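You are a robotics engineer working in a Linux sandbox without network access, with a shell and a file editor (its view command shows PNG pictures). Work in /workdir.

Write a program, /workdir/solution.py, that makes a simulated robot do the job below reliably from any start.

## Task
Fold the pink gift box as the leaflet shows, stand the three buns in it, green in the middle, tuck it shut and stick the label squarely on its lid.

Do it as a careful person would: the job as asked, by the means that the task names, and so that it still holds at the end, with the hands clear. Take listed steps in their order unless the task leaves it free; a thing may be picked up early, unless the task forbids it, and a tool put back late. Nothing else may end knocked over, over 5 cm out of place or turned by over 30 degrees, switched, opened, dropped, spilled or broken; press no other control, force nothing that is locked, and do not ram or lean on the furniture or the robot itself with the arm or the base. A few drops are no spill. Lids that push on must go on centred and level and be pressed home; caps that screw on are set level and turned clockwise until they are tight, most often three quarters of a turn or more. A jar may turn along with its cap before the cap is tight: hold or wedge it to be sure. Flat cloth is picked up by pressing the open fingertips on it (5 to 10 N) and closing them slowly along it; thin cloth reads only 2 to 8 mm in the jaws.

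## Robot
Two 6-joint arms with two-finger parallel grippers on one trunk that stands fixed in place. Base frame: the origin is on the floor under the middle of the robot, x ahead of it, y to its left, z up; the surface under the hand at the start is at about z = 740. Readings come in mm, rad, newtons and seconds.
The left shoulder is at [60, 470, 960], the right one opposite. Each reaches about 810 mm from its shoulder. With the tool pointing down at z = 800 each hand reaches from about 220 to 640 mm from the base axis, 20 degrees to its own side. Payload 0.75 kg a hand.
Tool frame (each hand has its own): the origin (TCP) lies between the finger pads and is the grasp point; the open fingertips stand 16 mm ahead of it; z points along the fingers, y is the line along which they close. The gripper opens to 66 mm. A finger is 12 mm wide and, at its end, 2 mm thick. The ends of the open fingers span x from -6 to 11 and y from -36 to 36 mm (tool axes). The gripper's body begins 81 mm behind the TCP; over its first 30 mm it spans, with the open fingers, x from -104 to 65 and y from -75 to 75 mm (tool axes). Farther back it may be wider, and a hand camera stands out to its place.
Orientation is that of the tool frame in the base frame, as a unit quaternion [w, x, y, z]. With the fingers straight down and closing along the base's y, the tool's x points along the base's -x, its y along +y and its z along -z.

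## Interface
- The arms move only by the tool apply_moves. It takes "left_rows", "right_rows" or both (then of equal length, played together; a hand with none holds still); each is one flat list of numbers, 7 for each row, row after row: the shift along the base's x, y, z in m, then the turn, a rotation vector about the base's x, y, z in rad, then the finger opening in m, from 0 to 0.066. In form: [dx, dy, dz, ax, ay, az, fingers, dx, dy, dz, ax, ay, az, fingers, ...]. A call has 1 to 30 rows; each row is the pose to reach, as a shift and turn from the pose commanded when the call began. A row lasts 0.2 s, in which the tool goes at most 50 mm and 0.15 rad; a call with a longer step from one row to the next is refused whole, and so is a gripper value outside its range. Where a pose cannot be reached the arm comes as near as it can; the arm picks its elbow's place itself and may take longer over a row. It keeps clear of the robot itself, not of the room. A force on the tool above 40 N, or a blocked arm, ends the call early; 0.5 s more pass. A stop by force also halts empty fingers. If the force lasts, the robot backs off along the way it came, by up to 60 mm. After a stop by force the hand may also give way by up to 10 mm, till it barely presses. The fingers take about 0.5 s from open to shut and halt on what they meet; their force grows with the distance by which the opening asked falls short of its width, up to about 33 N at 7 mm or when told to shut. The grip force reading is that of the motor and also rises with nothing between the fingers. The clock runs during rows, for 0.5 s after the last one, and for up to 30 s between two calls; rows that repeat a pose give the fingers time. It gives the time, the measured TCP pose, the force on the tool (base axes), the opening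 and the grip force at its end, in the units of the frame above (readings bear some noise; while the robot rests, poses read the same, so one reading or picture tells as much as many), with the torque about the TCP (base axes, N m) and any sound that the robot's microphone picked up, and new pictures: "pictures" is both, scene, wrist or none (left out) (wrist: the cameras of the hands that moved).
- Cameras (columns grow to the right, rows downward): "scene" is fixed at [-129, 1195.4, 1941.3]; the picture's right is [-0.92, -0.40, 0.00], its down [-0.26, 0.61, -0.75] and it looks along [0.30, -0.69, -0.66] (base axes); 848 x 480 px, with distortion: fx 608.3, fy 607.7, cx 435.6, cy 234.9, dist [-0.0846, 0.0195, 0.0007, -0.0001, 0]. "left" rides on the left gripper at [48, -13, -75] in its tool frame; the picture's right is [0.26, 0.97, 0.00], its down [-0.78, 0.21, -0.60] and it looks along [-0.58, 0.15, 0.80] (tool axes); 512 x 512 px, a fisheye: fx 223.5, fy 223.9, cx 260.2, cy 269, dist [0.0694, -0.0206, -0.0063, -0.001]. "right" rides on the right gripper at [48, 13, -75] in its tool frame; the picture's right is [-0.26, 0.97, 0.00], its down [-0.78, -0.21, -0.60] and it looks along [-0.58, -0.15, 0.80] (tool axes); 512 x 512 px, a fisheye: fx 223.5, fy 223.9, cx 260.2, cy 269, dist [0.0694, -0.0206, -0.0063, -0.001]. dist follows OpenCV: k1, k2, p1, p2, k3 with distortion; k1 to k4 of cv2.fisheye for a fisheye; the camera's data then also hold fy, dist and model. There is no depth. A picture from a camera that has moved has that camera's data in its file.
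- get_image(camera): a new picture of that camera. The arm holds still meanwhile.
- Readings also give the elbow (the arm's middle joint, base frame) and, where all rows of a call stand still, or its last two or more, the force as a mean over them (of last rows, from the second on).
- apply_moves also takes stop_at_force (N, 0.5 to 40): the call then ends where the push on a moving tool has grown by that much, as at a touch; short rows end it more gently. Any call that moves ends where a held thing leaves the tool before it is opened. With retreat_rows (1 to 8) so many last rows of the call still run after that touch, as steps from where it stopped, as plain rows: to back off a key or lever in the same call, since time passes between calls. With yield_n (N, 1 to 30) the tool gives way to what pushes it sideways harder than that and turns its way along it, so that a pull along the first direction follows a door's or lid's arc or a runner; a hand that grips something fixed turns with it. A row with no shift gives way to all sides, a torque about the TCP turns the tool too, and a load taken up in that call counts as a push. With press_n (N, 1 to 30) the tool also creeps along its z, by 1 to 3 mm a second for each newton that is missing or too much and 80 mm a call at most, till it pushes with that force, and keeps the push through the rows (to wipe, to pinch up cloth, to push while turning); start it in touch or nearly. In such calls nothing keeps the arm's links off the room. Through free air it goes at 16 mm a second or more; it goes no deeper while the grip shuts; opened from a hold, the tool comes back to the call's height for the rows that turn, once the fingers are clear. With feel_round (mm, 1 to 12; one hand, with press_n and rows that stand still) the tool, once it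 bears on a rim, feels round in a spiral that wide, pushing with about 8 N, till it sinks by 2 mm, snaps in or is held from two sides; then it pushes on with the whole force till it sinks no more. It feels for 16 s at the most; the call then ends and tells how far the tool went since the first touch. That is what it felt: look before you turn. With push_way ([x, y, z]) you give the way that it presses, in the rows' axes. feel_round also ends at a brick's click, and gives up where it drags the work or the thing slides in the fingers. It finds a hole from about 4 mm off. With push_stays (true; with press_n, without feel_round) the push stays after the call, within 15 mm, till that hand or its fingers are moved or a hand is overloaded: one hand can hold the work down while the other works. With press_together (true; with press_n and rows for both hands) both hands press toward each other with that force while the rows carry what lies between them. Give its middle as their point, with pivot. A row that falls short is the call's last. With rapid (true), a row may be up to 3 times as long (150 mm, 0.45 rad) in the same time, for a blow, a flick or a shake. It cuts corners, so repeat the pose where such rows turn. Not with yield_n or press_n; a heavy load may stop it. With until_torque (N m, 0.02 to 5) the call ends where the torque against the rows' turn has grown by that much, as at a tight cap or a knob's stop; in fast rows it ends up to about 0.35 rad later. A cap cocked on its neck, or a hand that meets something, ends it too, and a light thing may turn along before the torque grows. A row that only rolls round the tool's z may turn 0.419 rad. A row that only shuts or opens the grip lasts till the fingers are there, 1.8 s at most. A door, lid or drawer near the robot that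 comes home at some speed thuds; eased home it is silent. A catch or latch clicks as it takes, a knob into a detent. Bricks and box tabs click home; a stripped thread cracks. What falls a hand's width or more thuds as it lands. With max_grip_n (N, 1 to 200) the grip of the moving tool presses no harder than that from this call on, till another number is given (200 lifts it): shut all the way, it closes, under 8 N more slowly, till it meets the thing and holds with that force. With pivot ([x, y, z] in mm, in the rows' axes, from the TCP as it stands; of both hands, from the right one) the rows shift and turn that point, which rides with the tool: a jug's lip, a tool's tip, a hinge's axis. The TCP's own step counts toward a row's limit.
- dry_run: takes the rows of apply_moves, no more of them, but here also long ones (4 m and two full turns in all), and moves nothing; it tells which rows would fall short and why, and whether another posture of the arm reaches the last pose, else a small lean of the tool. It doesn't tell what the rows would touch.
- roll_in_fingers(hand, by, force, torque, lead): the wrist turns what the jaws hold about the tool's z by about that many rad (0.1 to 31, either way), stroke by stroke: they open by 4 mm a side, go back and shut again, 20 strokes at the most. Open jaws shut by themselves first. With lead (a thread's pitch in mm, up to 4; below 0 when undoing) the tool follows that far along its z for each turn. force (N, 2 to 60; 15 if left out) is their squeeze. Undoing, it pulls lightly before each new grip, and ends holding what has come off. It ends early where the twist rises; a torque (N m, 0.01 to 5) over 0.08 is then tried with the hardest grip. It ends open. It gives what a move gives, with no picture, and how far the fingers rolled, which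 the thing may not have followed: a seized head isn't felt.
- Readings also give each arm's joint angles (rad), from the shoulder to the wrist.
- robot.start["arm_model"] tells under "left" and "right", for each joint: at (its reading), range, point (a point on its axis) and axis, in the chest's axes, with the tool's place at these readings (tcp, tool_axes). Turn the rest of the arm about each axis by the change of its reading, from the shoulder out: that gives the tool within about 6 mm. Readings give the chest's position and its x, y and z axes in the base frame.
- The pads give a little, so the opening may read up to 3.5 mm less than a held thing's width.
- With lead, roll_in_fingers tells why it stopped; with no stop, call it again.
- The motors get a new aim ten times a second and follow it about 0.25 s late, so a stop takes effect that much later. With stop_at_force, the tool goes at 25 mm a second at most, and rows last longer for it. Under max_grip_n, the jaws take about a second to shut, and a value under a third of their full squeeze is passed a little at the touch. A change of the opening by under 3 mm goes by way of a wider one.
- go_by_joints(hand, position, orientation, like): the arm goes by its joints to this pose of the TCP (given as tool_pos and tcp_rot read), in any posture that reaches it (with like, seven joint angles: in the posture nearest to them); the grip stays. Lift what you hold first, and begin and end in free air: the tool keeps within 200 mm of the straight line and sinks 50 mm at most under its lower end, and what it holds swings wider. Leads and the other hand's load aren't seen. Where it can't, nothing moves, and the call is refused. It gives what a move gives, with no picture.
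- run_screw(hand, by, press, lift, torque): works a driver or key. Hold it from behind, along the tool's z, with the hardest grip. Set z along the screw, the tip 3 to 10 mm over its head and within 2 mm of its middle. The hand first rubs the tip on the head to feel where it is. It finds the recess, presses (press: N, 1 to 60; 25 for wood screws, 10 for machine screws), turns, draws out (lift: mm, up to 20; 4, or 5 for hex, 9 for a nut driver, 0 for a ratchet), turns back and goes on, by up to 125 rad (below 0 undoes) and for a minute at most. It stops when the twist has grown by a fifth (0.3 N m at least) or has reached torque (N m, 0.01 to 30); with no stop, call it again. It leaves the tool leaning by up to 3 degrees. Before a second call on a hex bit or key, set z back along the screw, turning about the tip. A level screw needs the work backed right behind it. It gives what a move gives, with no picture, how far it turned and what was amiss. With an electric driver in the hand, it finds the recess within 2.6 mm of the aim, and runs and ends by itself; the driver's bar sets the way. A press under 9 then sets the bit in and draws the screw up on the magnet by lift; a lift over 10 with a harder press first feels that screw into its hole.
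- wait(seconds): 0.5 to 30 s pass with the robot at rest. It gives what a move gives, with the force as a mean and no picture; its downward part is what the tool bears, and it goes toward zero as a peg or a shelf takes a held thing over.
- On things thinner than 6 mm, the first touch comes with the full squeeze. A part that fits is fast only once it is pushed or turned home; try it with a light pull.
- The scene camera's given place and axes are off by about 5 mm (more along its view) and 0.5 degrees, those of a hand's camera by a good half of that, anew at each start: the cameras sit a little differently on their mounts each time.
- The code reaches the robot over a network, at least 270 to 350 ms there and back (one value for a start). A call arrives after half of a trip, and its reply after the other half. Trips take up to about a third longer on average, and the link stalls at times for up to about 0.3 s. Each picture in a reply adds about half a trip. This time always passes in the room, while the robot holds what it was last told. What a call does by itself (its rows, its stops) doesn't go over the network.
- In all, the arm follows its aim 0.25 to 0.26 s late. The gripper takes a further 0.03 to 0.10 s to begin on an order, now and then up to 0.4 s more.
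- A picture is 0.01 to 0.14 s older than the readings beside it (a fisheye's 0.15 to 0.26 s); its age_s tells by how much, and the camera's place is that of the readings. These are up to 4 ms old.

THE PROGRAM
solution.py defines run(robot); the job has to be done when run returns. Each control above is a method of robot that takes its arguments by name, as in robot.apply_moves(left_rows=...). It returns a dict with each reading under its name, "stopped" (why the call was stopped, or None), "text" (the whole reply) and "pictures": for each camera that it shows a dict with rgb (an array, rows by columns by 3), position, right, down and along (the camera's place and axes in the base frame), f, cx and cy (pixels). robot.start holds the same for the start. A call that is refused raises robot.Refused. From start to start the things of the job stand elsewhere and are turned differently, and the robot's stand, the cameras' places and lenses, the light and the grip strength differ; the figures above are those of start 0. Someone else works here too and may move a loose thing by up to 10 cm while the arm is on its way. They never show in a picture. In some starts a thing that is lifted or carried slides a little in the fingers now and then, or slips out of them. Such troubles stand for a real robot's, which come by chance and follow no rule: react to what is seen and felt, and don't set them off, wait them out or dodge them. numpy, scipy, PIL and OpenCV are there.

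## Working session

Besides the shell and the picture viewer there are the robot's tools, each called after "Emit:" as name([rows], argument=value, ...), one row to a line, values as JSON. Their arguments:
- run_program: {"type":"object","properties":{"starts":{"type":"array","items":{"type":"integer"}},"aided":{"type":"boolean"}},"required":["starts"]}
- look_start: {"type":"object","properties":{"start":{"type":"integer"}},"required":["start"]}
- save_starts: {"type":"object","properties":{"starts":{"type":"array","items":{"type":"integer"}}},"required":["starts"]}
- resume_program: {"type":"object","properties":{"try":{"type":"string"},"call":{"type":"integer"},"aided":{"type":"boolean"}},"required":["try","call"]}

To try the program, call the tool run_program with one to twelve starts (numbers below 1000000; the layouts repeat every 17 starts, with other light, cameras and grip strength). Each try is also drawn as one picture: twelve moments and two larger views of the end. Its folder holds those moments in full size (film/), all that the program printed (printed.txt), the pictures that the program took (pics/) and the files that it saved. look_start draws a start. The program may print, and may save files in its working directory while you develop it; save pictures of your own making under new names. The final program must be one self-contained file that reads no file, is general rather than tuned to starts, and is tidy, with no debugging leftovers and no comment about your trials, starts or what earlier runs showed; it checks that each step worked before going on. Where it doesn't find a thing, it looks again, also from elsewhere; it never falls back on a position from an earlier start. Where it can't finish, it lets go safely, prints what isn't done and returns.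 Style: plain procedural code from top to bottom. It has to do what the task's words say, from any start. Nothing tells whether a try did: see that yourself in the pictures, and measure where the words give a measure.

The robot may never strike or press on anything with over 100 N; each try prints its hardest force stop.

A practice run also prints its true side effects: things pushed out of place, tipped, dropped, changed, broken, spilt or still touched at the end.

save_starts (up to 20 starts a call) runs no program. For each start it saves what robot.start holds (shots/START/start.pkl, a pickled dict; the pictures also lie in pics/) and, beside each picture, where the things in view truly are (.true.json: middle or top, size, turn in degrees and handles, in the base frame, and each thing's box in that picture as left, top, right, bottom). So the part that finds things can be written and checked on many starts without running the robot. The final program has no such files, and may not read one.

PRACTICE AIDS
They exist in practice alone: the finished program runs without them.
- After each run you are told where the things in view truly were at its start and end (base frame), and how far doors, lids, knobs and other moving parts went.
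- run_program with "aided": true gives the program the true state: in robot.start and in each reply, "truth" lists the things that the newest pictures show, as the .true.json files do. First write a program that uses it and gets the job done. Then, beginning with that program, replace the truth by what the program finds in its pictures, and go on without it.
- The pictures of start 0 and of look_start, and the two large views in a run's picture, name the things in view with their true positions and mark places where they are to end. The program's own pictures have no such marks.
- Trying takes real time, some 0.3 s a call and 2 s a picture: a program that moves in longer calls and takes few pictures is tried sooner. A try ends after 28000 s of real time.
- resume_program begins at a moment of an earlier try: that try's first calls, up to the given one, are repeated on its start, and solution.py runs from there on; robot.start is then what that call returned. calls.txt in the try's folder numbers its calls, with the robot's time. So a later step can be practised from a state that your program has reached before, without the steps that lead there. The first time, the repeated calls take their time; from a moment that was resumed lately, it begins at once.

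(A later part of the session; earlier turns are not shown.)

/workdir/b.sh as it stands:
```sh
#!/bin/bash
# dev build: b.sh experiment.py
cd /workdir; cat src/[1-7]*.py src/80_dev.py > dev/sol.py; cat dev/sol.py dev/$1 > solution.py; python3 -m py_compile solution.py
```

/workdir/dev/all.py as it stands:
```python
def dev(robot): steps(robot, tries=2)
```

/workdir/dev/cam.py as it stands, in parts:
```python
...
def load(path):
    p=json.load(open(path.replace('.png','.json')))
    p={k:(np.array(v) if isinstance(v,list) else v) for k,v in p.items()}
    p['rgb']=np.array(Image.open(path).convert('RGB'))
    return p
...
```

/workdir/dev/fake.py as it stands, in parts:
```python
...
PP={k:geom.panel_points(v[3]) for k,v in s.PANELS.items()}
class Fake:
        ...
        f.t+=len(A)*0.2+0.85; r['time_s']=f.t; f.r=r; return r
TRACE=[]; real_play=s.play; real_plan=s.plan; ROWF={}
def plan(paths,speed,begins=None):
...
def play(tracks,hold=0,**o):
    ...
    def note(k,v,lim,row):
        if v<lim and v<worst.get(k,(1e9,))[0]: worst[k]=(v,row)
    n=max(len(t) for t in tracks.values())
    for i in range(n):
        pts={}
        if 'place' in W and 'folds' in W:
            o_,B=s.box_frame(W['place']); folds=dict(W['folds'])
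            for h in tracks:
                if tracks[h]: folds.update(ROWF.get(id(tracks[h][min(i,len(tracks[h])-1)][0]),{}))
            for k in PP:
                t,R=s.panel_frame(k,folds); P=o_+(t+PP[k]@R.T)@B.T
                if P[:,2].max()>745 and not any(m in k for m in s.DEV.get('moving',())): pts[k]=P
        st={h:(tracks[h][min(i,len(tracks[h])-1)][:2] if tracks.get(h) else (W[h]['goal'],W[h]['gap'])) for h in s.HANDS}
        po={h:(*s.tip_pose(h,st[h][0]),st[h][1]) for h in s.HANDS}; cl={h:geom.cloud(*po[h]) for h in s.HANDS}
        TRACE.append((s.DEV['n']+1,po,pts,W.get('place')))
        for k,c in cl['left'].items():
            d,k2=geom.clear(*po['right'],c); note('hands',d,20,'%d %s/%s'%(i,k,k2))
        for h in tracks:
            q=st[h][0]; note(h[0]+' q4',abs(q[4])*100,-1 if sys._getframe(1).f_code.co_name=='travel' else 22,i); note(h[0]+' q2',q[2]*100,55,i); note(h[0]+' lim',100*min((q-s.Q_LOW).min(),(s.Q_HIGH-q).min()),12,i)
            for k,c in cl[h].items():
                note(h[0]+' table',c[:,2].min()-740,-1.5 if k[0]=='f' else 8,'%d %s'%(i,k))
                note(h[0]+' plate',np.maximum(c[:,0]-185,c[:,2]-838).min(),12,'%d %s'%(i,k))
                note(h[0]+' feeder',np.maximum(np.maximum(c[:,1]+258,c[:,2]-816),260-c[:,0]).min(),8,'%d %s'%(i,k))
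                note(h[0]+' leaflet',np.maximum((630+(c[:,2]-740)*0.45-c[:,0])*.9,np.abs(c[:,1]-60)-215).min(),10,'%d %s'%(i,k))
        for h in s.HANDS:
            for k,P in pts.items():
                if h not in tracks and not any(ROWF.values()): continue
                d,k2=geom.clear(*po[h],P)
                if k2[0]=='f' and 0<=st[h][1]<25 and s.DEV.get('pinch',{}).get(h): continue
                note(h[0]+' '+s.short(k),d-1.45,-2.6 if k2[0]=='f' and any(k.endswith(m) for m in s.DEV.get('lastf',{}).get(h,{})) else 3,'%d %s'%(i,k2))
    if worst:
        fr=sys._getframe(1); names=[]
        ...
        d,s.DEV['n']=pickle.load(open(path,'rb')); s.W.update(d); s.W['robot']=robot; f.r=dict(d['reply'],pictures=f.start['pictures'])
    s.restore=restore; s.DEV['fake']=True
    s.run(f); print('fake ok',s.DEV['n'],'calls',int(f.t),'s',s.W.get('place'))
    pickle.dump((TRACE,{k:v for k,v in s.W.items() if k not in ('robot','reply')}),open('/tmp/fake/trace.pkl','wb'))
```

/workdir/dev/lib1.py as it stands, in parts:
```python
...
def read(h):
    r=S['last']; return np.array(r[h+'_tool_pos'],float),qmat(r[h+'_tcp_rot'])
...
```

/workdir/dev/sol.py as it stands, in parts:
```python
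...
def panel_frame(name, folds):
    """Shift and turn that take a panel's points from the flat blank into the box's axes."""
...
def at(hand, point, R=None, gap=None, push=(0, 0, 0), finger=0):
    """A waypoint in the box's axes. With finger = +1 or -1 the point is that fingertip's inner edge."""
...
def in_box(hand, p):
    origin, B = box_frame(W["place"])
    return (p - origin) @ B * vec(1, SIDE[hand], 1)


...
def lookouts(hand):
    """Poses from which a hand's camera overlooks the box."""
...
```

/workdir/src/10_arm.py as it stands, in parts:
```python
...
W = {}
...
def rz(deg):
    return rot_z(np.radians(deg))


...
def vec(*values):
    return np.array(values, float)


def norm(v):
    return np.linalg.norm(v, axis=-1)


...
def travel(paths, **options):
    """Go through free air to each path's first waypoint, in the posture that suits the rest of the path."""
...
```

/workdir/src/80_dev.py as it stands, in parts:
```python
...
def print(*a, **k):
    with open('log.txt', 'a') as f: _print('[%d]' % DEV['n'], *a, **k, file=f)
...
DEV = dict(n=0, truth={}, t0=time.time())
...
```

```bash
cd /workdir && python3 - <<'E'
p='dev/fake.py'; s=open(p).read()
s=s.replace("""                note(h[0]+' feeder',np.maximum(np.maximum(c[:,1]+258,c[:,2]-816),260-c[:,0]).min(),8,'%d %s'%(i,k))
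""","""                u=(c-WORLD['label'][:3])@s.rz(WORLD['label'][3])
                note(h[0]+' feeder',np.maximum(np.maximum(abs(u[:,0]-47.5)-60,abs(u[:,1])-59),u[:,2]).min(),8,'%d %s'%(i,k))
                for _,b in WORLD['buns']:
                    note(h[0]+' bun',np.maximum(s.norm((c-b)[:,:2])-np.interp(c[:,2]-b[2],(20,30,39),(27,20,8)),c[:,2]-b[2]-39).min(),5 if b[2]<741 else -1,'%d %s'%(i,k))
""")
s=s.replace("""        st={h:(tracks""","""            for k in PP:
                if sys._getframe(1).f_code.co_name=='travel': break
                t,R=s.panel_frame(k,folds); P=o_+(t+PP[k]@R.T)@B.T
                for _,b in WORLD['buns']:
                    if b[2]<741: note('card bun',np.maximum(s.norm((P-b)[:,:2])-27,P[:,2]-b[2]-39).min(),5,k)
        st={h:(tracks""")
s=s.replace("TRACE=[];","WORLD={}; TRACE=[];")
s=s.replace("""    s.restore=restore; s.DEV['fake']=True
""","""    s.restore=restore; s.DEV['fake']=True
    import json; T=json.load(open('/workdir/shots/%d/pics/000_scene.true.json'%(int(sys.argv[1]) if len(sys.argv)>1 else 9))); T=T['things'] if isinstance(T,dict) else T
    WORLD['buns']=[(t['name'].split()[0],s.vec(*t['centre'][:2],740)) for t in T if 'bun' in t['name']]
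    WORLD['label']=[s.vec(*t['centre'][:2],815.4,(t['yaw']+180)%180-90) for t in T if 'label' in t['name']][0]
    def locate(hand,moves=0):
        L=s.lookouts(hand)
        if len(L)<max(moves,1): print('  lookouts',hand,len(L),sys._getframe(1).f_code.co_name)
        for spot in L[:moves+int(os.environ.get('MORE',0))]: s.travel({hand:[spot]})
        s.W['doubts']=set()
    s.locate=locate; s.arrive=s.travel; s.look=lambda h:None; s.holds_bun=lambda:True
    s.find_buns=lambda v,g:[(c,p,1) for c,p in WORLD['buns']+WORLD.get('held',[]) if s.norm(g-p-s.RIM*s.UP).min()<2]
    pb,sb_,pt,sp=s.pick_bun,s.stand_bun,s.press_tab,s.spread_buns
    def pick_bun(k,up):
        p=s.W['buns'][k][1]; WORLD['held']=[b for b in WORLD['buns'] if s.norm(b[1]-p)<5]; WORLD['buns']=[b for b in WORLD['buns'] if s.norm(b[1]-p)>=5]; pb(k,up)
    def stand_bun(p,h,up): sb_(p,h,up); WORLD['buns'].append((WORLD.pop('held')[0][0],p))
    def press_tab(h): pt(h); s.W['clicks']+=1
    def spread_buns(y):
        WORLD['buns']=[(c,p if p[2]<741 else s.at('left',(1,57*np.sign(s.in_box('left',p)[1]),s.CARD))['p']) for c,p in WORLD['buns']]; sp(y)
    s.pick_bun,s.stand_bun,s.press_tab,s.spread_buns=pick_bun,stand_bun,press_tab,spread_buns
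    s.find_label=lambda v,o,a,half:(o+25*a[:,0],0) if half==80 else (WORLD['label'][:3],WORLD['label'][3])
""")
open(p,'w').write(s)
E
./b.sh all.py; time python3 dev/fake.py 2 | cut -c1-220; grep -v "miss\|MARK" /tmp/fake/log.txt | cut -c1-200
```

```text
  24 pick_bun:16<pick_bun:1 4 rows: l leaflet 8 (3 f-)
  25 pick_bun:17<pick_bun:1 1 rows: l leaflet 8 (0 f+)
  47 pry:22<fold_front_wall:6 13 rows: hands 13 (10 cam/eye)
  48 pry:27<fold_front_wall:6 5 rows: hands 14 (1 cam/eye)
  69 raise_back_wall:8<fold_back_wall:7 16 rows: l LBE -3 (7 f+)
  71 raise_back_wall:11<fold_back_wall:7 27 rows: r RLW 2 (26 cam)
  73 travel:15<grip_back_wall:1 38 rows: l LLW -2 (12 f-)
  92 travel:15<fold_ear:13 26 rows: r RLW 2 (9 rail)
  93 fold_ear:15<fold_side:14 17 rows: r RIW -1 (11 eye)
  95 fold_ear:18<fold_side:14 12 rows: r RBE 2 (2 f-); r RIW 1 (4 eye)
  97 fold_ear:15<fold_side:14 17 rows: r plate 9 (4 rail); r RFE -4 (5 f-)
  99 fold_ear:18<fold_side:14 12 rows: r RFE 2 (4 f+)
  101 lift_side:5<fold_side:19 27 rows: r RIW -6 (9 f-)
  105 square_walls:6<fold_side:23 19 rows: r FW -3 (8 f-)
  107 travel:15<grip_back_wall:1 30 rows: hands 12 (3 rail/cam)
  112 roll_side:17<lock_side:4 25 rows: r RIW -3 (24 rail); r ROW -0 (20 f-); r RWT -0 (20 f-); r RFE -3 (24 f-); r TF -4 (24 cam); r L -1 (23 cam); r RBE 2 (24 f-)
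  113 roll_side:19<lock_side:4 7 rows: r L -1 (4 cam); r TF -4 (4 cam); r RFE -6 (6 f-); r RBE 2 (6 f-); r ROW 2 (4 f-); r RIW -7 (6 rail)
  114 roll_side:24<lock_side:4 14 rows: r L 1 (2 cam); r TF -4 (2 cam); r RFE -6 (2 f-); r RBE 2 (5 f-); r RIW -7 (2 rail)
  115 roll_side:26<lock_side:4 5 rows: r L 1 (0 cam); r TF -4 (1 cam); r ROW -2 (0 f-); r RIW -7 (0 rail)
  117 press_tab:3<press_tab:0 7 rows: r TF -3 (6 cam); r RWT -2 (6 f+); r RIW -2 (6 f+); r ROW 2 (6 f-)
  118 press_tab:5<press_tab:0 5 rows: r TF -3 (0 cam); r ROW 2 (0 f-); r RWT -1 (0 f+); r RIW -1 (0 f+)
  122 carry_box:3<place_tray:4 4 rows: r TF -4 (1 cam); r RFE -2 (3 f+); r RBE 1 (3 f+); r ROW -5 (3 f-); r RWT -5 (3 f-); r RIW -5 (3 f+)
  123 carry_box:5<place_tray:4 9 rows: r TF -4 (5 cam); r RWT -8 (7 f-); r RIW -8 (7 f-); r RFE -3 (7 f-); r ROW -5 (8 f-); r RBE 1 (8 f+)
  124 carry_box:6<place_tray:4 4 rows: r TF -4 (1 cam)
  126 hold_down:4<fold_side:6 10 rows: r L 3 (3 rail); r RLW 3 (3 rail)
  133 travel:15<fold_ear:13 26 rows: l LLW 2 (9 rail)
  134 fold_ear:15<fold_side:14 17 rows: l LIW 0 (11 eye)
  136 fold_ear:18<fold_side:14 12 rows: l LBE 2 (2 f+); l LIW 1 (4 eye)
  138 fold_ear:15<fold_side:14 17 rows: l plate 10 (4 rail); l LFE -3 (5 f+)
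  140 fold_ear:18<fold_side:14 12 rows: l LFE 2 (4 f+)
  142 lift_side:5<fold_side:19 27 rows: l LIW -6 (9 f+)
  146 roll_side:17<lock_side:4 25 rows: l LIW -3 (24 rail); l LOW -0 (20 f+); l LWT -0 (20 f+); l LFE -3 (24 f+); hands 14 (23 rail/eye); l TF -4 (24 cam); l L -1 (23 cam); l LBE 2 (24 f+)
  147 roll_side:19<lock_side:4 7 rows: hands 16 (0 rail/eye); l L -1 (4 cam); l TF -4 (4 cam); l LFE -6 (6 f+); l LBE 2 (6 f+); l LOW 3 (4 f+); l LIW -7 (6 rail)
  148 roll_side:24<lock_side:4 14 rows: l L 1 (2 cam); l TF -4 (2 cam); l LFE -6 (2 f+); l LBE 2 (4 f+); l LIW -7 (2 rail)
  149 roll_side:26<lock_side:4 5 rows: l L 1 (0 cam); l TF -4 (1 cam); l LOW -2 (0 f+); l LIW -7 (0 rail)
  151 press_tab:3<press_tab:0 7 rows: l TF -3 (6 cam); l LWT -2 (6 f-); l LIW -2 (6 f-); l LOW 2 (6 f+)
  152 press_tab:5<press_tab:0 5 rows: l TF -3 (0 cam); l LOW 2 (0 f+); l LWT -1 (0 f-); l LIW -1 (0 f-)
  153 let_go:2<fold_side:29 11 rows: r RLW 3 (5 rail)
  157 carry_box:3<place_tray:4 4 rows: l TF -4 (1 cam); l LFE -2 (3 f-); l LBE 1 (3 f+); l LOW -5 (3 f+); l LWT -5 (3 f+); l LIW -5 (3 f-)
  158 carry_box:5<place_tray:4 9 rows: l BW -7 (0 f+); l L -9 (0 cam); l TF -24 (4 cam); l LLW -9 (0 rail); l LWT -7 (7 f+); l LIW -7 (6 f+); l LOW -7 (7 f+); l LFE -5 (7 f+); l LBE -0 (7 f+); l plate 9 (8 eye)
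  159 carry_box:6<place_tray:4 4 rows: l plate 9 (0 eye); l TF -4 (1 cam)
  168 stand_bun:5<stand_bun:0 2 rows: l TF -4 (1 cam)
  169 stand_bun:7<stand_bun:0 7 rows: l TF -4 (2 cam); l L 1 (6 cam)
  170 stand_bun:10<stand_bun:0 1 rows: l L 1 (0 cam); l TF -4 (0 cam)
  171 stand_bun:11<stand_bun:0 9 rows: l TF -4 (0 cam)
  180 stand_bun:5<stand_bun:0 2 rows: l TF -4 (1 cam)
  181 stand_bun:7<stand_bun:0 7 rows: l TF -4 (2 cam); l L 1 (6 cam)
  182 stand_bun:10<stand_bun:0 1 rows: l L 1 (0 cam); l TF -4 (0 cam)
  183 stand_bun:11<stand_bun:0 9 rows: l TF -4 (0 cam)
  186 spread_buns:3<spread_buns:1 6 rows: l TF -4 (4 cam); l L 2 (5 cam)
  187 spread_buns:6<spread_buns:1 7 rows: l L 2 (1 cam); l TF -4 (3 cam); l bun -2 (6 f-)
  188 spread_buns:7<spread_buns:1 6 rows: l L 2 (0 cam); l TF -4 (0 cam)
  197 stand_bun:5<stand_bun:0 2 rows: l TF -4 (1 cam)
  198 stand_bun:7<stand_bun:0 7 rows: l TF -4 (2 cam); l L 1 (6 cam)
  199 stand_bun:10<stand_bun:0 1 rows: l L 1 (0 cam); l TF -4 (0 cam)
  200 stand_bun:11<stand_bun:0 9 rows: l TF -4 (1 cam)
  206 bend_flap:5<fold_lid:6 23 rows: r TF -4 (10 f+)
  207 bend_flap:7<fold_lid:6 17 rows: r TF -4 (10 f+)
  216 crease_wings:5<fold_lid:15 17 rows: l L 1 (13 f+); r L 1 (12 f-)
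  218 crease_wings:9<fold_lid:15 11 rows: l L 1 (2 f+); l LLW -1 (1 f-); r L 1 (1 f-); r RLW -0 (0 f+)
  223 shut_lid:5<tuck_lid:2 3 rows: l BW 1 (2 f+); l L 2 (2 f+)
  225 shut_lid:8<tuck_lid:2 17 rows: l BW 1 (0 f+); l L 2 (9 f+); hands 17 (2 rail/f-)
  226 shut_lid:11<tuck_lid:2 7 rows: l BW 1 (0 f+); l L 2 (3 f+)
  227 shut_lid:11<tuck_lid:2 4 rows: l BW 1 (0 f+); l L 2 (0 f+)
  228 shut_lid:15<tuck_lid:2 9 rows: l BW 1 (1 f+); l L 2 (1 f+)
  230 shut_lid:19<tuck_lid:2 9 rows: l BW 1 (1 f+); l L 2 (1 f+)
  244 lay_label:19<stick_label:4 16 rows: r plate 10 (15 rail)
  245 lay_label:20<stick_label:4 5 rows: hands 16 (4 eye/rail); l L 2 (4 f+)
  246 lay_label:22<stick_label:4 4 rows: hands 17 (0 eye/rail); l L -2 (1 f+)
  247 lay_label:23<stick_label:4 13 rows: hands 18 (0 eye/rail); r plate 12 (3 rail)
  249 lay_label:26<stick_label:4 3 rows: l L -2 (0 f+)
  252 press_label:4<stick_label:5 62 rows: l L -3 (52 f+)
fake ok 255 calls 804 s [326.   0.  15.]
[1] apply_moves {'arm_model': {'left': {'at': [0.67998, 0.02478, 0.0, 1.64777, 0.00017, 1.48999, 0.67666], 'range': [[-3.05433, 3.05433], [-1.81514, 1.22173], [0.0, 0.0], [0.03491, 3.10669], [-3.05433
[2] apply_moves {'arm_model': {'left': {'at': [0.67998, 0.02478, 0.0, 1.64777, 0.00017, 1.48999, 0.67666], 'range': [[-3.05433, 3.05433], [-1.81514, 1.22173], [0.0, 0.0], [0.03491, 3.10669], [-3.05433
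[3] apply_moves {'arm_model': {'left': {'at': [0.67998, 0.02478, 0.0, 1.64777, 0.00017, 1.48999, 0.67666], 'range': [[-3.05433, 3.05433], [-1.81514, 1.22173], [0.0, 0.0], [0.03491, 3.10669], [-3.05433
[4] apply_moves {'arm_model': {'left': {'at': [0.67998, 0.02478, 0.0, 1.64777, 0.00017, 1.48999, 0.67666], 'range': [[-3.05433, 3.05433], [-1.81514, 1.22173], [0.0, 0.0], [0.03491, 3.10669], [-3.05433
[5] apply_moves {'arm_model': {'left': {'at': [0.67998, 0.02478, 0.0, 1.64777, 0.00017, 1.48999, 0.67666], 'range': [[-3.05433, 3.05433], [-1.81514, 1.22173], [0.0, 0.0], [0.03491, 3.10669], [-3.05433
[6] apply_moves {'arm_model': {'left': {'at': [0.67998, 0.02478, 0.0, 1.64777, 0.00017, 1.48999, 0.67666], 'range': [[-3.05433, 3.05433], [-1.81514, 1.22173], [0.0, 0.0], [0.03491, 3.10669], [-3.05433
[7] apply_moves {'arm_model': {'left': {'at': [0.67998, 0.02478, 0.0, 1.64777, 0.00017, 1.48999, 0.67666], 'range': [[-3.05433, 3.05433], [-1.81514, 1.22173], [0.0, 0.0], [0.03491, 3.10669], [-3.05433
[8] apply_moves {'arm_model': {'left': {'at': [0.67998, 0.02478, 0.0, 1.64777, 0.00017, 1.48999, 0.67666], 'range': [[-3.05433, 3.05433], [-1.81514, 1.22173], [0.0, 0.0], [0.03491, 3.10669], [-3.05433
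[8] calibration 0 [360. -25.  33.] [] [0. 0. 0. 0. 0. 0. 0. 0. 0. 0. 0. 0. 0. 0. 0. 0. 0. 0.] [0. 0. 0. 0. 0. 0. 0. 0. 0. 0. 0. 0. 0. 0. 0. 0. 0. 0.]
[9] apply_moves {'arm_model': {'left': {'at': [0.67998, 0.02478, 0.0, 1.64777, 0.00017, 1.48999, 0.67666], 'range': [[-3.05433, 3.05433], [-1.81514, 1.22173], [0.0, 0.0], [0.03491, 3.10669], [-3.05433
[9] label (array([ 520. , -346. ,  815.4]), np.float64(3.0))
[9] side y 45
[10] apply_moves {'arm_model': {'left': {'at': [0.67998, 0.02478, 0.0, 1.64777, 0.00017, 1.48999, 0.67666], 'range': [[-3.05433, 3.05433], [-1.81514, 1.22173], [0.0, 0.0], [0.03491, 3.10669], [-3.0543
[10] buns [('purple', array([282., 341., 740.])), ('green', array([399., 339., 740.])), ('purple', array([620., 261., 740.]))]
[11] apply_moves {'arm_model': {'left': {'at': [0.67998, 0.02478, 0.0, 1.64777, 0.00017, 1.48999, 0.67666], 'range': [[-3.05433, 3.05433], [-1.81514, 1.22173], [0.0, 0.0], [0.03491, 3.10669], [-3.0543
[12] apply_moves {'arm_model': {'left': {'at': [0.67998, 0.02478, 0.0, 1.64777, 0.00017, 1.48999, 0.67666], 'range': [[-3.05433, 3.05433], [-1.81514, 1.22173], [0.0, 0.0], [0.03491, 3.10669], [-3.0543
[12] bun at [399. 339. 740.] [array([0., 0., 0.])]
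[13] apply_moves {'arm_model': {'left': {'at': [0.67998, 0.02478, 0.0, 1.64777, 0.00017, 1.48999, 0.67666], 'range': [[-3.05433, 3.05433], [-1.81514, 1.22173], [0.0, 0.0], [0.03491, 3.10669], [-3.0543
[14] apply_moves {'arm_model': {'left': {'at': [0.67998, 0.02478, 0.0, 1.64777, 0.00017, 1.48999, 0.67666], 'range': [[-3.05433, 3.05433], [-1.81514, 1.22173], [0.0, 0.0], [0.03491, 3.10669], [-3.0543
[15] apply_moves {'arm_model': {'left': {'at': [0.67998, 0.02478, 0.0, 1.64777, 0.00017, 1.48999, 0.67666], 'range': [[-3.05433, 3.05433], [-1.81514, 1.22173], [0.0, 0.0], [0.03491, 3.10669], [-3.0543
[16] apply_moves {'arm_model': {'left': {'at': [0.67998, 0.02478, 0.0, 1.64777, 0.00017, 1.48999, 0.67666], 'range': [[-3.05433, 3.05433], [-1.81514, 1.22173], [0.0, 0.0], [0.03491, 3.10669], [-3.0543
[17] apply_moves {'arm_model': {'left': {'at': [0.67998, 0.02478, 0.0, 1.64777, 0.00017, 1.48999, 0.67666], 'range': [[-3.05433, 3.05433], [-1.81514, 1.22173], [0.0, 0.0], [0.03491, 3.10669], [-3.0543
[18] apply_moves {'arm_model': {'left': {'at': [0.67998, 0.02478, 0.0, 1.64777, 0.00017, 1.48999, 0.67666], 'range': [[-3.05433, 3.05433], [-1.81514, 1.22173], [0.0, 0.0], [0.03491, 3.10669], [-3.0543
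[19] apply_moves {'arm_model': {'left': {'at': [0.67998, 0.02478, 0.0, 1.64777, 0.00017, 1.48999, 0.67666], 'range': [[-3.05433, 3.05433], [-1.81514, 1.22173], [0.0, 0.0], [0.03491, 3.10669], [-3.0543
[20] apply_moves {'arm_model': {'left': {'at': [0.67998, 0.02478, 0.0, 1.64777, 0.00017, 1.48999, 0.67666], 'range': [[-3.05433, 3.05433], [-1.81514, 1.22173], [0.0, 0.0], [0.03491, 3.10669], [-3.0543
[21] apply_moves {'arm_model': {'left': {'at': [0.67998, 0.02478, 0.0, 1.64777, 0.00017, 1.48999, 0.67666], 'range': [[-3.05433, 3.05433], [-1.81514, 1.22173], [0.0, 0.0], [0.03491, 3.10669], [-3.0543
[21] buns [('purple', array([282., 341., 740.])), ('purple', array([620., 261., 740.])), ('green', array([400., 390., 740.]))]
[22] apply_moves {'arm_model': {'left': {'at': [0.67998, 0.02478, 0.0, 1.64777, 0.00017, 1.48999, 0.67666], 'range': [[-3.05433, 3.05433], [-1.81514, 1.22173], [0.0, 0.0], [0.03491, 3.10669], [-3.0543
[23] apply_moves {'arm_model': {'left': {'at': [0.67998, 0.02478, 0.0, 1.64777, 0.00017, 1.48999, 0.67666], 'range': [[-3.05433, 3.05433], [-1.81514, 1.22173], [0.0, 0.0], [0.03491, 3.10669], [-3.0543
[23] bun at [620. 261. 740.] [array([0., 0., 0.])]
[24] apply_moves {'arm_model': {'left': {'at': [0.67998, 0.02478, 0.0, 1.64777, 0.00017, 1.48999, 0.67666], 'range': [[-3.05433, 3.05433], [-1.81514, 1.22173], [0.0, 0.0], [0.03491, 3.10669], [-3.0543
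[25] apply_moves {'arm_model': {'left': {'at': [0.67998, 0.02478, 0.0, 1.64777, 0.00017, 1.48999, 0.67666], 'range': [[-3.05433, 3.05433], [-1.81514, 1.22173], [0.0, 0.0], [0.03491, 3.10669], [-3.0543
[26] apply_moves {'arm_model': {'left': {'at': [0.67998, 0.02478, 0.0, 1.64777, 0.00017, 1.48999, 0.67666], 'range': [[-3.05433, 3.05433], [-1.81514, 1.22173], [0.0, 0.0], [0.03491, 3.10669], [-3.0543
[27] apply_moves {'arm_model': {'left': {'at': [0.67998, 0.02478, 0.0, 1.64777, 0.00017, 1.48999, 0.67666], 'range': [[-3.05433, 3.05433], [-1.81514, 1.22173], [0.0, 0.0], [0.03491, 3.10669], [-3.0543
[28] apply_moves {'arm_model': {'left': {'at': [0.67998, 0.02478, 0.0, 1.64777, 0.00017, 1.48999, 0.67666], 'range': [[-3.05433, 3.05433], [-1.81514, 1.22173], [0.0, 0.0], [0.03491, 3.10669], [-3.0543
[29] apply_moves {'arm_model': {'left': {'at': [0.67998, 0.02478, 0.0, 1.64777, 0.00017, 1.48999, 0.67666], 'range': [[-3.05433, 3.05433], [-1.81514, 1.22173], [0.0, 0.0], [0.03491, 3.10669], [-3.0543
[30] apply_moves {'arm_model': {'left': {'at': [0.67998, 0.02478, 0.0, 1.64777, 0.00017, 1.48999, 0.67666], 'range': [[-3.05433, 3.05433], [-1.81514, 1.22173], [0.0, 0.0], [0.03491, 3.10669], [-3.0543
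[31] apply_moves {'arm_model': {'left': {'at': [0.67998, 0.02478, 0.0, 1.64777, 0.00017, 1.48999, 0.67666], 'range': [[-3.05433, 3.05433], [-1.81514, 1.22173], [0.0, 0.0], [0.03491, 3.10669], [-3.0543
[32] apply_moves {'arm_model': {'left': {'at': [0.67998, 0.02478, 0.0, 1.64777, 0.00017, 1.48999, 0.67666], 'range': [[-3.05433, 3.05433], [-1.81514, 1.22173], [0.0, 0.0], [0.03491, 3.10669], [-3.0543
[32] buns [('purple', array([282., 341., 740.])), ('green', array([400., 390., 740.])), ('purple', array([580., 390., 740.]))]
[33] apply_moves {'arm_model': {'left': {'at': [0.67998, 0.02478, 0.0, 1.64777, 0.00017, 1.48999, 0.67666], 'range': [[-3.05433, 3.05433], [-1.81514, 1.22173], [0.0, 0.0], [0.03491, 3.10669], [-3.0543
[34] apply_moves {'arm_model': {'left': {'at': [0.67998, 0.02478, 0.0, 1.64777, 0.00017, 1.48999, 0.67666], 'range': [[-3.05433, 3.05433], [-1.81514, 1.22173], [0.0, 0.0], [0.03491, 3.10669], [-3.0543
[35] apply_moves {'arm_model': {'left': {'at': [0.67998, 0.02478, 0.0, 1.64777, 0.00017, 1.48999, 0.67666], 'range': [[-3.05433, 3.05433], [-1.81514, 1.22173], [0.0, 0.0], [0.03491, 3.10669], [-3.0543
[36] apply_moves {'arm_model': {'left': {'at': [0.67998, 0.02478, 0.0, 1.64777, 0.00017, 1.48999, 0.67666], 'range': [[-3.05433, 3.05433], [-1.81514, 1.22173], [0.0, 0.0], [0.03491, 3.10669], [-3.0543
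[37] apply_moves {'arm_model': {'left': {'at': [0.67998, 0.02478, 0.0, 1.64777, 0.00017, 1.48999, 0.67666], 'range': [[-3.05433, 3.05433], [-1.81514, 1.22173], [0.0, 0.0], [0.03491, 3.10669], [-3.0543
[38] apply_moves {'arm_model': {'left': {'at': [0.67998, 0.02478, 0.0, 1.64777, 0.00017, 1.48999, 0.67666], 'range': [[-3.05433, 3.05433], [-1.81514, 1.22173], [0.0, 0.0], [0.03491, 3.10669], [-3.0543
[39] apply_moves {'arm_model': {'left': {'at': [0.67998, 0.02478, 0.0, 1.64777, 0.00017, 1.48999, 0.67666], 'range': [[-3.05433, 3.05433], [-1.81514, 1.22173], [0.0, 0.0], [0.03491, 3.10669], [-3.0543
[40] apply_moves {'arm_model': {'left': {'at': [0.67998, 0.02478, 0.0, 1.64777, 0.00017, 1.48999, 0.67666], 'range': [[-3.05433, 3.05433], [-1.81514, 1.22173], [0.0, 0.0], [0.03491, 3.10669], [-3.0543
[41] apply_moves {'arm_model': {'left': {'at': [0.67998, 0.02478, 0.0, 1.64777, 0.00017, 1.48999, 0.67666], 'range': [[-3.05433, 3.05433], [-1.81514, 1.22173], [0.0, 0.0], [0.03491, 3.10669], [-3.0543
[42] apply_moves {'arm_model': {'left': {'at': [0.67998, 0.02478, 0.0, 1.64777, 0.00017, 1.48999, 0.67666], 'range': [[-3.05433, 3.05433], [-1.81514, 1.22173], [0.0, 0.0], [0.03491, 3.10669], [-3.0543
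[43] apply_moves {'arm_model': {'left': {'at': [0.67998, 0.02478, 0.0, 1.64777, 0.00017, 1.48999, 0.67666], 'range': [[-3.05433, 3.05433], [-1.81514, 1.22173], [0.0, 0.0], [0.03491, 3.10669], [-3.0543
< truncated lines 125-272 >
...777, 0.00017, 1.48999, 0.67666], 'range': [[-3.05433, 3.05433], [-1.81514, 1.22173], [0.0, 0.0], [0.03491, 3.10669], [-3.054
[185] boxed [('purple', array([  1. , -43. ,   2.9]), 1), ('purple', array([ 1. , 43. ,  2.9]), 1)]
[186] apply_moves {'arm_model': {'left': {'at': [0.67998, 0.02478, 0.0, 1.64777, 0.00017, 1.48999, 0.67666], 'range': [[-3.05433, 3.05433], [-1.81514, 1.22173], [0.0, 0.0], [0.03491, 3.10669], [-3.054
[187] apply_moves {'arm_model': {'left': {'at': [0.67998, 0.02478, 0.0, 1.64777, 0.00017, 1.48999, 0.67666], 'range': [[-3.05433, 3.05433], [-1.81514, 1.22173], [0.0, 0.0], [0.03491, 3.10669], [-3.054
[188] apply_moves {'arm_model': {'left': {'at': [0.67998, 0.02478, 0.0, 1.64777, 0.00017, 1.48999, 0.67666], 'range': [[-3.05433, 3.05433], [-1.81514, 1.22173], [0.0, 0.0], [0.03491, 3.10669], [-3.054
[189] apply_moves {'arm_model': {'left': {'at': [0.67998, 0.02478, 0.0, 1.64777, 0.00017, 1.48999, 0.67666], 'range': [[-3.05433, 3.05433], [-1.81514, 1.22173], [0.0, 0.0], [0.03491, 3.10669], [-3.054
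[190] apply_moves {'arm_model': {'left': {'at': [0.67998, 0.02478, 0.0, 1.64777, 0.00017, 1.48999, 0.67666], 'range': [[-3.05433, 3.05433], [-1.81514, 1.22173], [0.0, 0.0], [0.03491, 3.10669], [-3.054
[190] boxed [('purple', array([  1. , -57. ,   2.9]), 1), ('purple', array([ 1. , 57. ,  2.9]), 1)]
[191] apply_moves {'arm_model': {'left': {'at': [0.67998, 0.02478, 0.0, 1.64777, 0.00017, 1.48999, 0.67666], 'range': [[-3.05433, 3.05433], [-1.81514, 1.22173], [0.0, 0.0], [0.03491, 3.10669], [-3.054
[192] apply_moves {'arm_model': {'left': {'at': [0.67998, 0.02478, 0.0, 1.64777, 0.00017, 1.48999, 0.67666], 'range': [[-3.05433, 3.05433], [-1.81514, 1.22173], [0.0, 0.0], [0.03491, 3.10669], [-3.054
[192] bun at [400. 390. 740.] [array([0., 0., 0.])]
[193] apply_moves {'arm_model': {'left': {'at': [0.67998, 0.02478, 0.0, 1.64777, 0.00017, 1.48999, 0.67666], 'range': [[-3.05433, 3.05433], [-1.81514, 1.22173], [0.0, 0.0], [0.03491, 3.10669], [-3.054
[194] apply_moves {'arm_model': {'left': {'at': [0.67998, 0.02478, 0.0, 1.64777, 0.00017, 1.48999, 0.67666], 'range': [[-3.05433, 3.05433], [-1.81514, 1.22173], [0.0, 0.0], [0.03491, 3.10669], [-3.054
[195] apply_moves {'arm_model': {'left': {'at': [0.67998, 0.02478, 0.0, 1.64777, 0.00017, 1.48999, 0.67666], 'range': [[-3.05433, 3.05433], [-1.81514, 1.22173], [0.0, 0.0], [0.03491, 3.10669], [-3.054
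[196] apply_moves {'arm_model': {'left': {'at': [0.67998, 0.02478, 0.0, 1.64777, 0.00017, 1.48999, 0.67666], 'range': [[-3.05433, 3.05433], [-1.81514, 1.22173], [0.0, 0.0], [0.03491, 3.10669], [-3.054
[197] apply_moves {'arm_model': {'left': {'at': [0.67998, 0.02478, 0.0, 1.64777, 0.00017, 1.48999, 0.67666], 'range': [[-3.05433, 3.05433], [-1.81514, 1.22173], [0.0, 0.0], [0.03491, 3.10669], [-3.054
[198] apply_moves {'arm_model': {'left': {'at': [0.67998, 0.02478, 0.0, 1.64777, 0.00017, 1.48999, 0.67666], 'range': [[-3.05433, 3.05433], [-1.81514, 1.22173], [0.0, 0.0], [0.03491, 3.10669], [-3.054
[199] apply_moves {'arm_model': {'left': {'at': [0.67998, 0.02478, 0.0, 1.64777, 0.00017, 1.48999, 0.67666], 'range': [[-3.05433, 3.05433], [-1.81514, 1.22173], [0.0, 0.0], [0.03491, 3.10669], [-3.054
[200] apply_moves {'arm_model': {'left': {'at': [0.67998, 0.02478, 0.0, 1.64777, 0.00017, 1.48999, 0.67666], 'range': [[-3.05433, 3.05433], [-1.81514, 1.22173], [0.0, 0.0], [0.03491, 3.10669], [-3.054
[201] apply_moves {'arm_model': {'left': {'at': [0.67998, 0.02478, 0.0, 1.64777, 0.00017, 1.48999, 0.67666], 'range': [[-3.05433, 3.05433], [-1.81514, 1.22173], [0.0, 0.0], [0.03491, 3.10669], [-3.054
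[202] apply_moves {'arm_model': {'left': {'at': [0.67998, 0.02478, 0.0, 1.64777, 0.00017, 1.48999, 0.67666], 'range': [[-3.05433, 3.05433], [-1.81514, 1.22173], [0.0, 0.0], [0.03491, 3.10669], [-3.054
[202] boxed [('purple', array([  1. , -57. ,   2.9]), 1), ('purple', array([ 1. , 57. ,  2.9]), 1), ('green', array([ 1. , -0. ,  2.9]), 1)]
[203] apply_moves {'arm_model': {'left': {'at': [0.67998, 0.02478, 0.0, 1.64777, 0.00017, 1.48999, 0.67666], 'range': [[-3.05433, 3.05433], [-1.81514, 1.22173], [0.0, 0.0], [0.03491, 3.10669], [-3.054
[204] apply_moves {'arm_model': {'left': {'at': [0.67998, 0.02478, 0.0, 1.64777, 0.00017, 1.48999, 0.67666], 'range': [[-3.05433, 3.05433], [-1.81514, 1.22173], [0.0, 0.0], [0.03491, 3.10669], [-3.054
[205] apply_moves {'arm_model': {'left': {'at': [0.67998, 0.02478, 0.0, 1.64777, 0.00017, 1.48999, 0.67666], 'range': [[-3.05433, 3.05433], [-1.81514, 1.22173], [0.0, 0.0], [0.03491, 3.10669], [-3.054
[206] apply_moves {'arm_model': {'left': {'at': [0.67998, 0.02478, 0.0, 1.64777, 0.00017, 1.48999, 0.67666], 'range': [[-3.05433, 3.05433], [-1.81514, 1.22173], [0.0, 0.0], [0.03491, 3.10669], [-3.054
[207] apply_moves {'arm_model': {'left': {'at': [0.67998, 0.02478, 0.0, 1.64777, 0.00017, 1.48999, 0.67666], 'range': [[-3.05433, 3.05433], [-1.81514, 1.22173], [0.0, 0.0], [0.03491, 3.10669], [-3.054
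[208] apply_moves {'arm_model': {'left': {'at': [0.67998, 0.02478, 0.0, 1.64777, 0.00017, 1.48999, 0.67666], 'range': [[-3.05433, 3.05433], [-1.81514, 1.22173], [0.0, 0.0], [0.03491, 3.10669], [-3.054
[209] apply_moves {'arm_model': {'left': {'at': [0.67998, 0.02478, 0.0, 1.64777, 0.00017, 1.48999, 0.67666], 'range': [[-3.05433, 3.05433], [-1.81514, 1.22173], [0.0, 0.0], [0.03491, 3.10669], [-3.054
[210] apply_moves {'arm_model': {'left': {'at': [0.67998, 0.02478, 0.0, 1.64777, 0.00017, 1.48999, 0.67666], 'range': [[-3.05433, 3.05433], [-1.81514, 1.22173], [0.0, 0.0], [0.03491, 3.10669], [-3.054
[211] apply_moves {'arm_model': {'left': {'at': [0.67998, 0.02478, 0.0, 1.64777, 0.00017, 1.48999, 0.67666], 'range': [[-3.05433, 3.05433], [-1.81514, 1.22173], [0.0, 0.0], [0.03491, 3.10669], [-3.054
[212] apply_moves {'arm_model': {'left': {'at': [0.67998, 0.02478, 0.0, 1.64777, 0.00017, 1.48999, 0.67666], 'range': [[-3.05433, 3.05433], [-1.81514, 1.22173], [0.0, 0.0], [0.03491, 3.10669], [-3.054
[213] apply_moves {'arm_model': {'left': {'at': [0.67998, 0.02478, 0.0, 1.64777, 0.00017, 1.48999, 0.67666], 'range': [[-3.05433, 3.05433], [-1.81514, 1.22173], [0.0, 0.0], [0.03491, 3.10669], [-3.054
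[214] apply_moves {'arm_model': {'left': {'at': [0.67998, 0.02478, 0.0, 1.64777, 0.00017, 1.48999, 0.67666], 'range': [[-3.05433, 3.05433], [-1.81514, 1.22173], [0.0, 0.0], [0.03491, 3.10669], [-3.054
[215] apply_moves {'arm_model': {'left': {'at': [0.67998, 0.02478, 0.0, 1.64777, 0.00017, 1.48999, 0.67666], 'range': [[-3.05433, 3.05433], [-1.81514, 1.22173], [0.0, 0.0], [0.03491, 3.10669], [-3.054
[216] apply_moves {'arm_model': {'left': {'at': [0.67998, 0.02478, 0.0, 1.64777, 0.00017, 1.48999, 0.67666], 'range': [[-3.05433, 3.05433], [-1.81514, 1.22173], [0.0, 0.0], [0.03491, 3.10669], [-3.054
[217] wait {'arm_model': {'left': {'at': [0.67998, 0.02478, 0.0, 1.64777, 0.00017, 1.48999, 0.67666], 'range': [[-3.05433, 3.05433], [-1.81514, 1.22173], [0.0, 0.0], [0.03491, 3.10669], [-3.05433, 3.0
[218] apply_moves {'arm_model': {'left': {'at': [0.67998, 0.02478, 0.0, 1.64777, 0.00017, 1.48999, 0.67666], 'range': [[-3.05433, 3.05433], [-1.81514, 1.22173], [0.0, 0.0], [0.03491, 3.10669], [-3.054
[219] apply_moves {'arm_model': {'left': {'at': [0.67998, 0.02478, 0.0, 1.64777, 0.00017, 1.48999, 0.67666], 'range': [[-3.05433, 3.05433], [-1.81514, 1.22173], [0.0, 0.0], [0.03491, 3.10669], [-3.054
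[220] apply_moves {'arm_model': {'left': {'at': [0.67998, 0.02478, 0.0, 1.64777, 0.00017, 1.48999, 0.67666], 'range': [[-3.05433, 3.05433], [-1.81514, 1.22173], [0.0, 0.0], [0.03491, 3.10669], [-3.054
[221] apply_moves {'arm_model': {'left': {'at': [0.67998, 0.02478, 0.0, 1.64777, 0.00017, 1.48999, 0.67666], 'range': [[-3.05433, 3.05433], [-1.81514, 1.22173], [0.0, 0.0], [0.03491, 3.10669], [-3.054
[222] apply_moves {'arm_model': {'left': {'at': [0.67998, 0.02478, 0.0, 1.64777, 0.00017, 1.48999, 0.67666], 'range': [[-3.05433, 3.05433], [-1.81514, 1.22173], [0.0, 0.0], [0.03491, 3.10669], [-3.054
[223] apply_moves {'arm_model': {'left': {'at': [0.67998, 0.02478, 0.0, 1.64777, 0.00017, 1.48999, 0.67666], 'range': [[-3.05433, 3.05433], [-1.81514, 1.22173], [0.0, 0.0], [0.03491, 3.10669], [-3.054
[224] apply_moves {'arm_model': {'left': {'at': [0.67998, 0.02478, 0.0, 1.64777, 0.00017, 1.48999, 0.67666], 'range': [[-3.05433, 3.05433], [-1.81514, 1.22173], [0.0, 0.0], [0.03491, 3.10669], [-3.054
[225] apply_moves {'arm_model': {'left': {'at': [0.67998, 0.02478, 0.0, 1.64777, 0.00017, 1.48999, 0.67666], 'range': [[-3.05433, 3.05433], [-1.81514, 1.22173], [0.0, 0.0], [0.03491, 3.10669], [-3.054
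[226] apply_moves {'arm_model': {'left': {'at': [0.67998, 0.02478, 0.0, 1.64777, 0.00017, 1.48999, 0.67666], 'range': [[-3.05433, 3.05433], [-1.81514, 1.22173], [0.0, 0.0], [0.03491, 3.10669], [-3.054
[227] apply_moves {'arm_model': {'left': {'at': [0.67998, 0.02478, 0.0, 1.64777, 0.00017, 1.48999, 0.67666], 'range': [[-3.05433, 3.05433], [-1.81514, 1.22173], [0.0, 0.0], [0.03491, 3.10669], [-3.054
[228] apply_moves {'arm_model': {'left': {'at': [0.67998, 0.02478, 0.0, 1.64777, 0.00017, 1.48999, 0.67666], 'range': [[-3.05433, 3.05433], [-1.81514, 1.22173], [0.0, 0.0], [0.03491, 3.10669], [-3.054
[229] wait {'arm_model': {'left': {'at': [0.67998, 0.02478, 0.0, 1.64777, 0.00017, 1.48999, 0.67666], 'range': [[-3.05433, 3.05433], [-1.81514, 1.22173], [0.0, 0.0], [0.03491, 3.10669], [-3.05433, 3.0
[230] apply_moves {'arm_model': {'left': {'at': [0.67998, 0.02478, 0.0, 1.64777, 0.00017, 1.48999, 0.67666], 'range': [[-3.05433, 3.05433], [-1.81514, 1.22173], [0.0, 0.0], [0.03491, 3.10669], [-3.054
[231] apply_moves {'arm_model': {'left': {'at': [0.67998, 0.02478, 0.0, 1.64777, 0.00017, 1.48999, 0.67666], 'range': [[-3.05433, 3.05433], [-1.81514, 1.22173], [0.0, 0.0], [0.03491, 3.10669], [-3.054
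[232] apply_moves {'arm_model': {'left': {'at': [0.67998, 0.02478, 0.0, 1.64777, 0.00017, 1.48999, 0.67666], 'range': [[-3.05433, 3.05433], [-1.81514, 1.22173], [0.0, 0.0], [0.03491, 3.10669], [-3.054
[233] apply_moves {'arm_model': {'left': {'at': [0.67998, 0.02478, 0.0, 1.64777, 0.00017, 1.48999, 0.67666], 'range': [[-3.05433, 3.05433], [-1.81514, 1.22173], [0.0, 0.0], [0.03491, 3.10669], [-3.054
[234] apply_moves {'arm_model': {'left': {'at': [0.67998, 0.02478, 0.0, 1.64777, 0.00017, 1.48999, 0.67666], 'range': [[-3.05433, 3.05433], [-1.81514, 1.22173], [0.0, 0.0], [0.03491, 3.10669], [-3.054
[235] apply_moves {'arm_model': {'left': {'at': [0.67998, 0.02478, 0.0, 1.64777, 0.00017, 1.48999, 0.67666], 'range': [[-3.05433, 3.05433], [-1.81514, 1.22173], [0.0, 0.0], [0.03491, 3.10669], [-3.054
[235] label (array([ 520. , -346. ,  815.4]), np.float64(3.0))
[236] apply_moves {'arm_model': {'left': {'at': [0.67998, 0.02478, 0.0, 1.64777, 0.00017, 1.48999, 0.67666], 'range': [[-3.05433, 3.05433], [-1.81514, 1.22173], [0.0, 0.0], [0.03491, 3.10669], [-3.054
[236] label 52 (array([ 520. , -346. ,  815.4]), np.float64(3.0))
[237] apply_moves {'arm_model': {'left': {'at': [0.67998, 0.02478, 0.0, 1.64777, 0.00017, 1.48999, 0.67666], 'range': [[-3.05433, 3.05433], [-1.81514, 1.22173], [0.0, 0.0], [0.03491, 3.10669], [-3.054
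[238] apply_moves {'arm_model': {'left': {'at': [0.67998, 0.02478, 0.0, 1.64777, 0.00017, 1.48999, 0.67666], 'range': [[-3.05433, 3.05433], [-1.81514, 1.22173], [0.0, 0.0], [0.03491, 3.10669], [-3.054
[239] apply_moves {'arm_model': {'left': {'at': [0.67998, 0.02478, 0.0, 1.64777, 0.00017, 1.48999, 0.67666], 'range': [[-3.05433, 3.05433], [-1.81514, 1.22173], [0.0, 0.0], [0.03491, 3.10669], [-3.054
[240] apply_moves {'arm_model': {'left': {'at': [0.67998, 0.02478, 0.0, 1.64777, 0.00017, 1.48999, 0.67666], 'range': [[-3.05433, 3.05433], [-1.81514, 1.22173], [0.0, 0.0], [0.03491, 3.10669], [-3.054
[241] apply_moves {'arm_model': {'left': {'at': [0.67998, 0.02478, 0.0, 1.64777, 0.00017, 1.48999, 0.67666], 'range': [[-3.05433, 3.05433], [-1.81514, 1.22173], [0.0, 0.0], [0.03491, 3.10669], [-3.054
[242] apply_moves {'arm_model': {'left': {'at': [0.67998, 0.02478, 0.0, 1.64777, 0.00017, 1.48999, 0.67666], 'range': [[-3.05433, 3.05433], [-1.81514, 1.22173], [0.0, 0.0], [0.03491, 3.10669], [-3.054
[242] held 24.99999999999998 7.277388342077265e-15 0
[243] apply_moves {'arm_model': {'left': {'at': [0.67998, 0.02478, 0.0, 1.64777, 0.00017, 1.48999, 0.67666], 'range': [[-3.05433, 3.05433], [-1.81514, 1.22173], [0.0, 0.0], [0.03491, 3.10669], [-3.054
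[244] apply_moves {'arm_model': {'left': {'at': [0.67998, 0.02478, 0.0, 1.64777, 0.00017, 1.48999, 0.67666], 'range': [[-3.05433, 3.05433], [-1.81514, 1.22173], [0.0, 0.0], [0.03491, 3.10669], [-3.054
[245] apply_moves {'arm_model': {'left': {'at': [0.67998, 0.02478, 0.0, 1.64777, 0.00017, 1.48999, 0.67666], 'range': [[-3.05433, 3.05433], [-1.81514, 1.22173], [0.0, 0.0], [0.03491, 3.10669], [-3.054
[246] apply_moves {'arm_model': {'left': {'at': [0.67998, 0.02478, 0.0, 1.64777, 0.00017, 1.48999, 0.67666], 'range': [[-3.05433, 3.05433], [-1.81514, 1.22173], [0.0, 0.0], [0.03491, 3.10669], [-3.054
[247] apply_moves {'arm_model': {'left': {'at': [0.67998, 0.02478, 0.0, 1.64777, 0.00017, 1.48999, 0.67666], 'range': [[-3.05433, 3.05433], [-1.81514, 1.22173], [0.0, 0.0], [0.03491, 3.10669], [-3.054
[248] apply_moves {'arm_model': {'left': {'at': [0.67998, 0.02478, 0.0, 1.64777, 0.00017, 1.48999, 0.67666], 'range': [[-3.05433, 3.05433], [-1.81514, 1.22173], [0.0, 0.0], [0.03491, 3.10669], [-3.054
[249] apply_moves {'arm_model': {'left': {'at': [0.67998, 0.02478, 0.0, 1.64777, 0.00017, 1.48999, 0.67666], 'range': [[-3.05433, 3.05433], [-1.81514, 1.22173], [0.0, 0.0], [0.03491, 3.10669], [-3.054
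[250] apply_moves {'arm_model': {'left': {'at': [0.67998, 0.02478, 0.0, 1.64777, 0.00017, 1.48999, 0.67666], 'range': [[-3.05433, 3.05433], [-1.81514, 1.22173], [0.0, 0.0], [0.03491, 3.10669], [-3.054
[251] apply_moves {'arm_model': {'left': {'at': [0.67998, 0.02478, 0.0, 1.64777, 0.00017, 1.48999, 0.67666], 'range': [[-3.05433, 3.05433], [-1.81514, 1.22173], [0.0, 0.0], [0.03491, 3.10669], [-3.054
[252] apply_moves {'arm_model': {'left': {'at': [0.67998, 0.02478, 0.0, 1.64777, 0.00017, 1.48999, 0.67666], 'range': [[-3.05433, 3.05433], [-1.81514, 1.22173], [0.0, 0.0], [0.03491, 3.10669], [-3.054
[253] apply_moves {'arm_model': {'left': {'at': [0.67998, 0.02478, 0.0, 1.64777, 0.00017, 1.48999, 0.67666], 'range': [[-3.05433, 3.05433], [-1.81514, 1.22173], [0.0, 0.0], [0.03491, 3.10669], [-3.054
[254] apply_moves {'arm_model': {'left': {'at': [0.67998, 0.02478, 0.0, 1.64777, 0.00017, 1.48999, 0.67666], 'range': [[-3.05433, 3.05433], [-1.81514, 1.22173], [0.0, 0.0], [0.03491, 3.10669], [-3.054
[255] apply_moves {'arm_model': {'left': {'at': [0.67998, 0.02478, 0.0, 1.64777, 0.00017, 1.48999, 0.67666], 'range': [[-3.05433, 3.05433], [-1.81514, 1.22173], [0.0, 0.0], [0.03491, 3.10669], [-3.054
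[255] real 43
real	0m46.096s
user	0m43.420s
sys	0m2.641s
```

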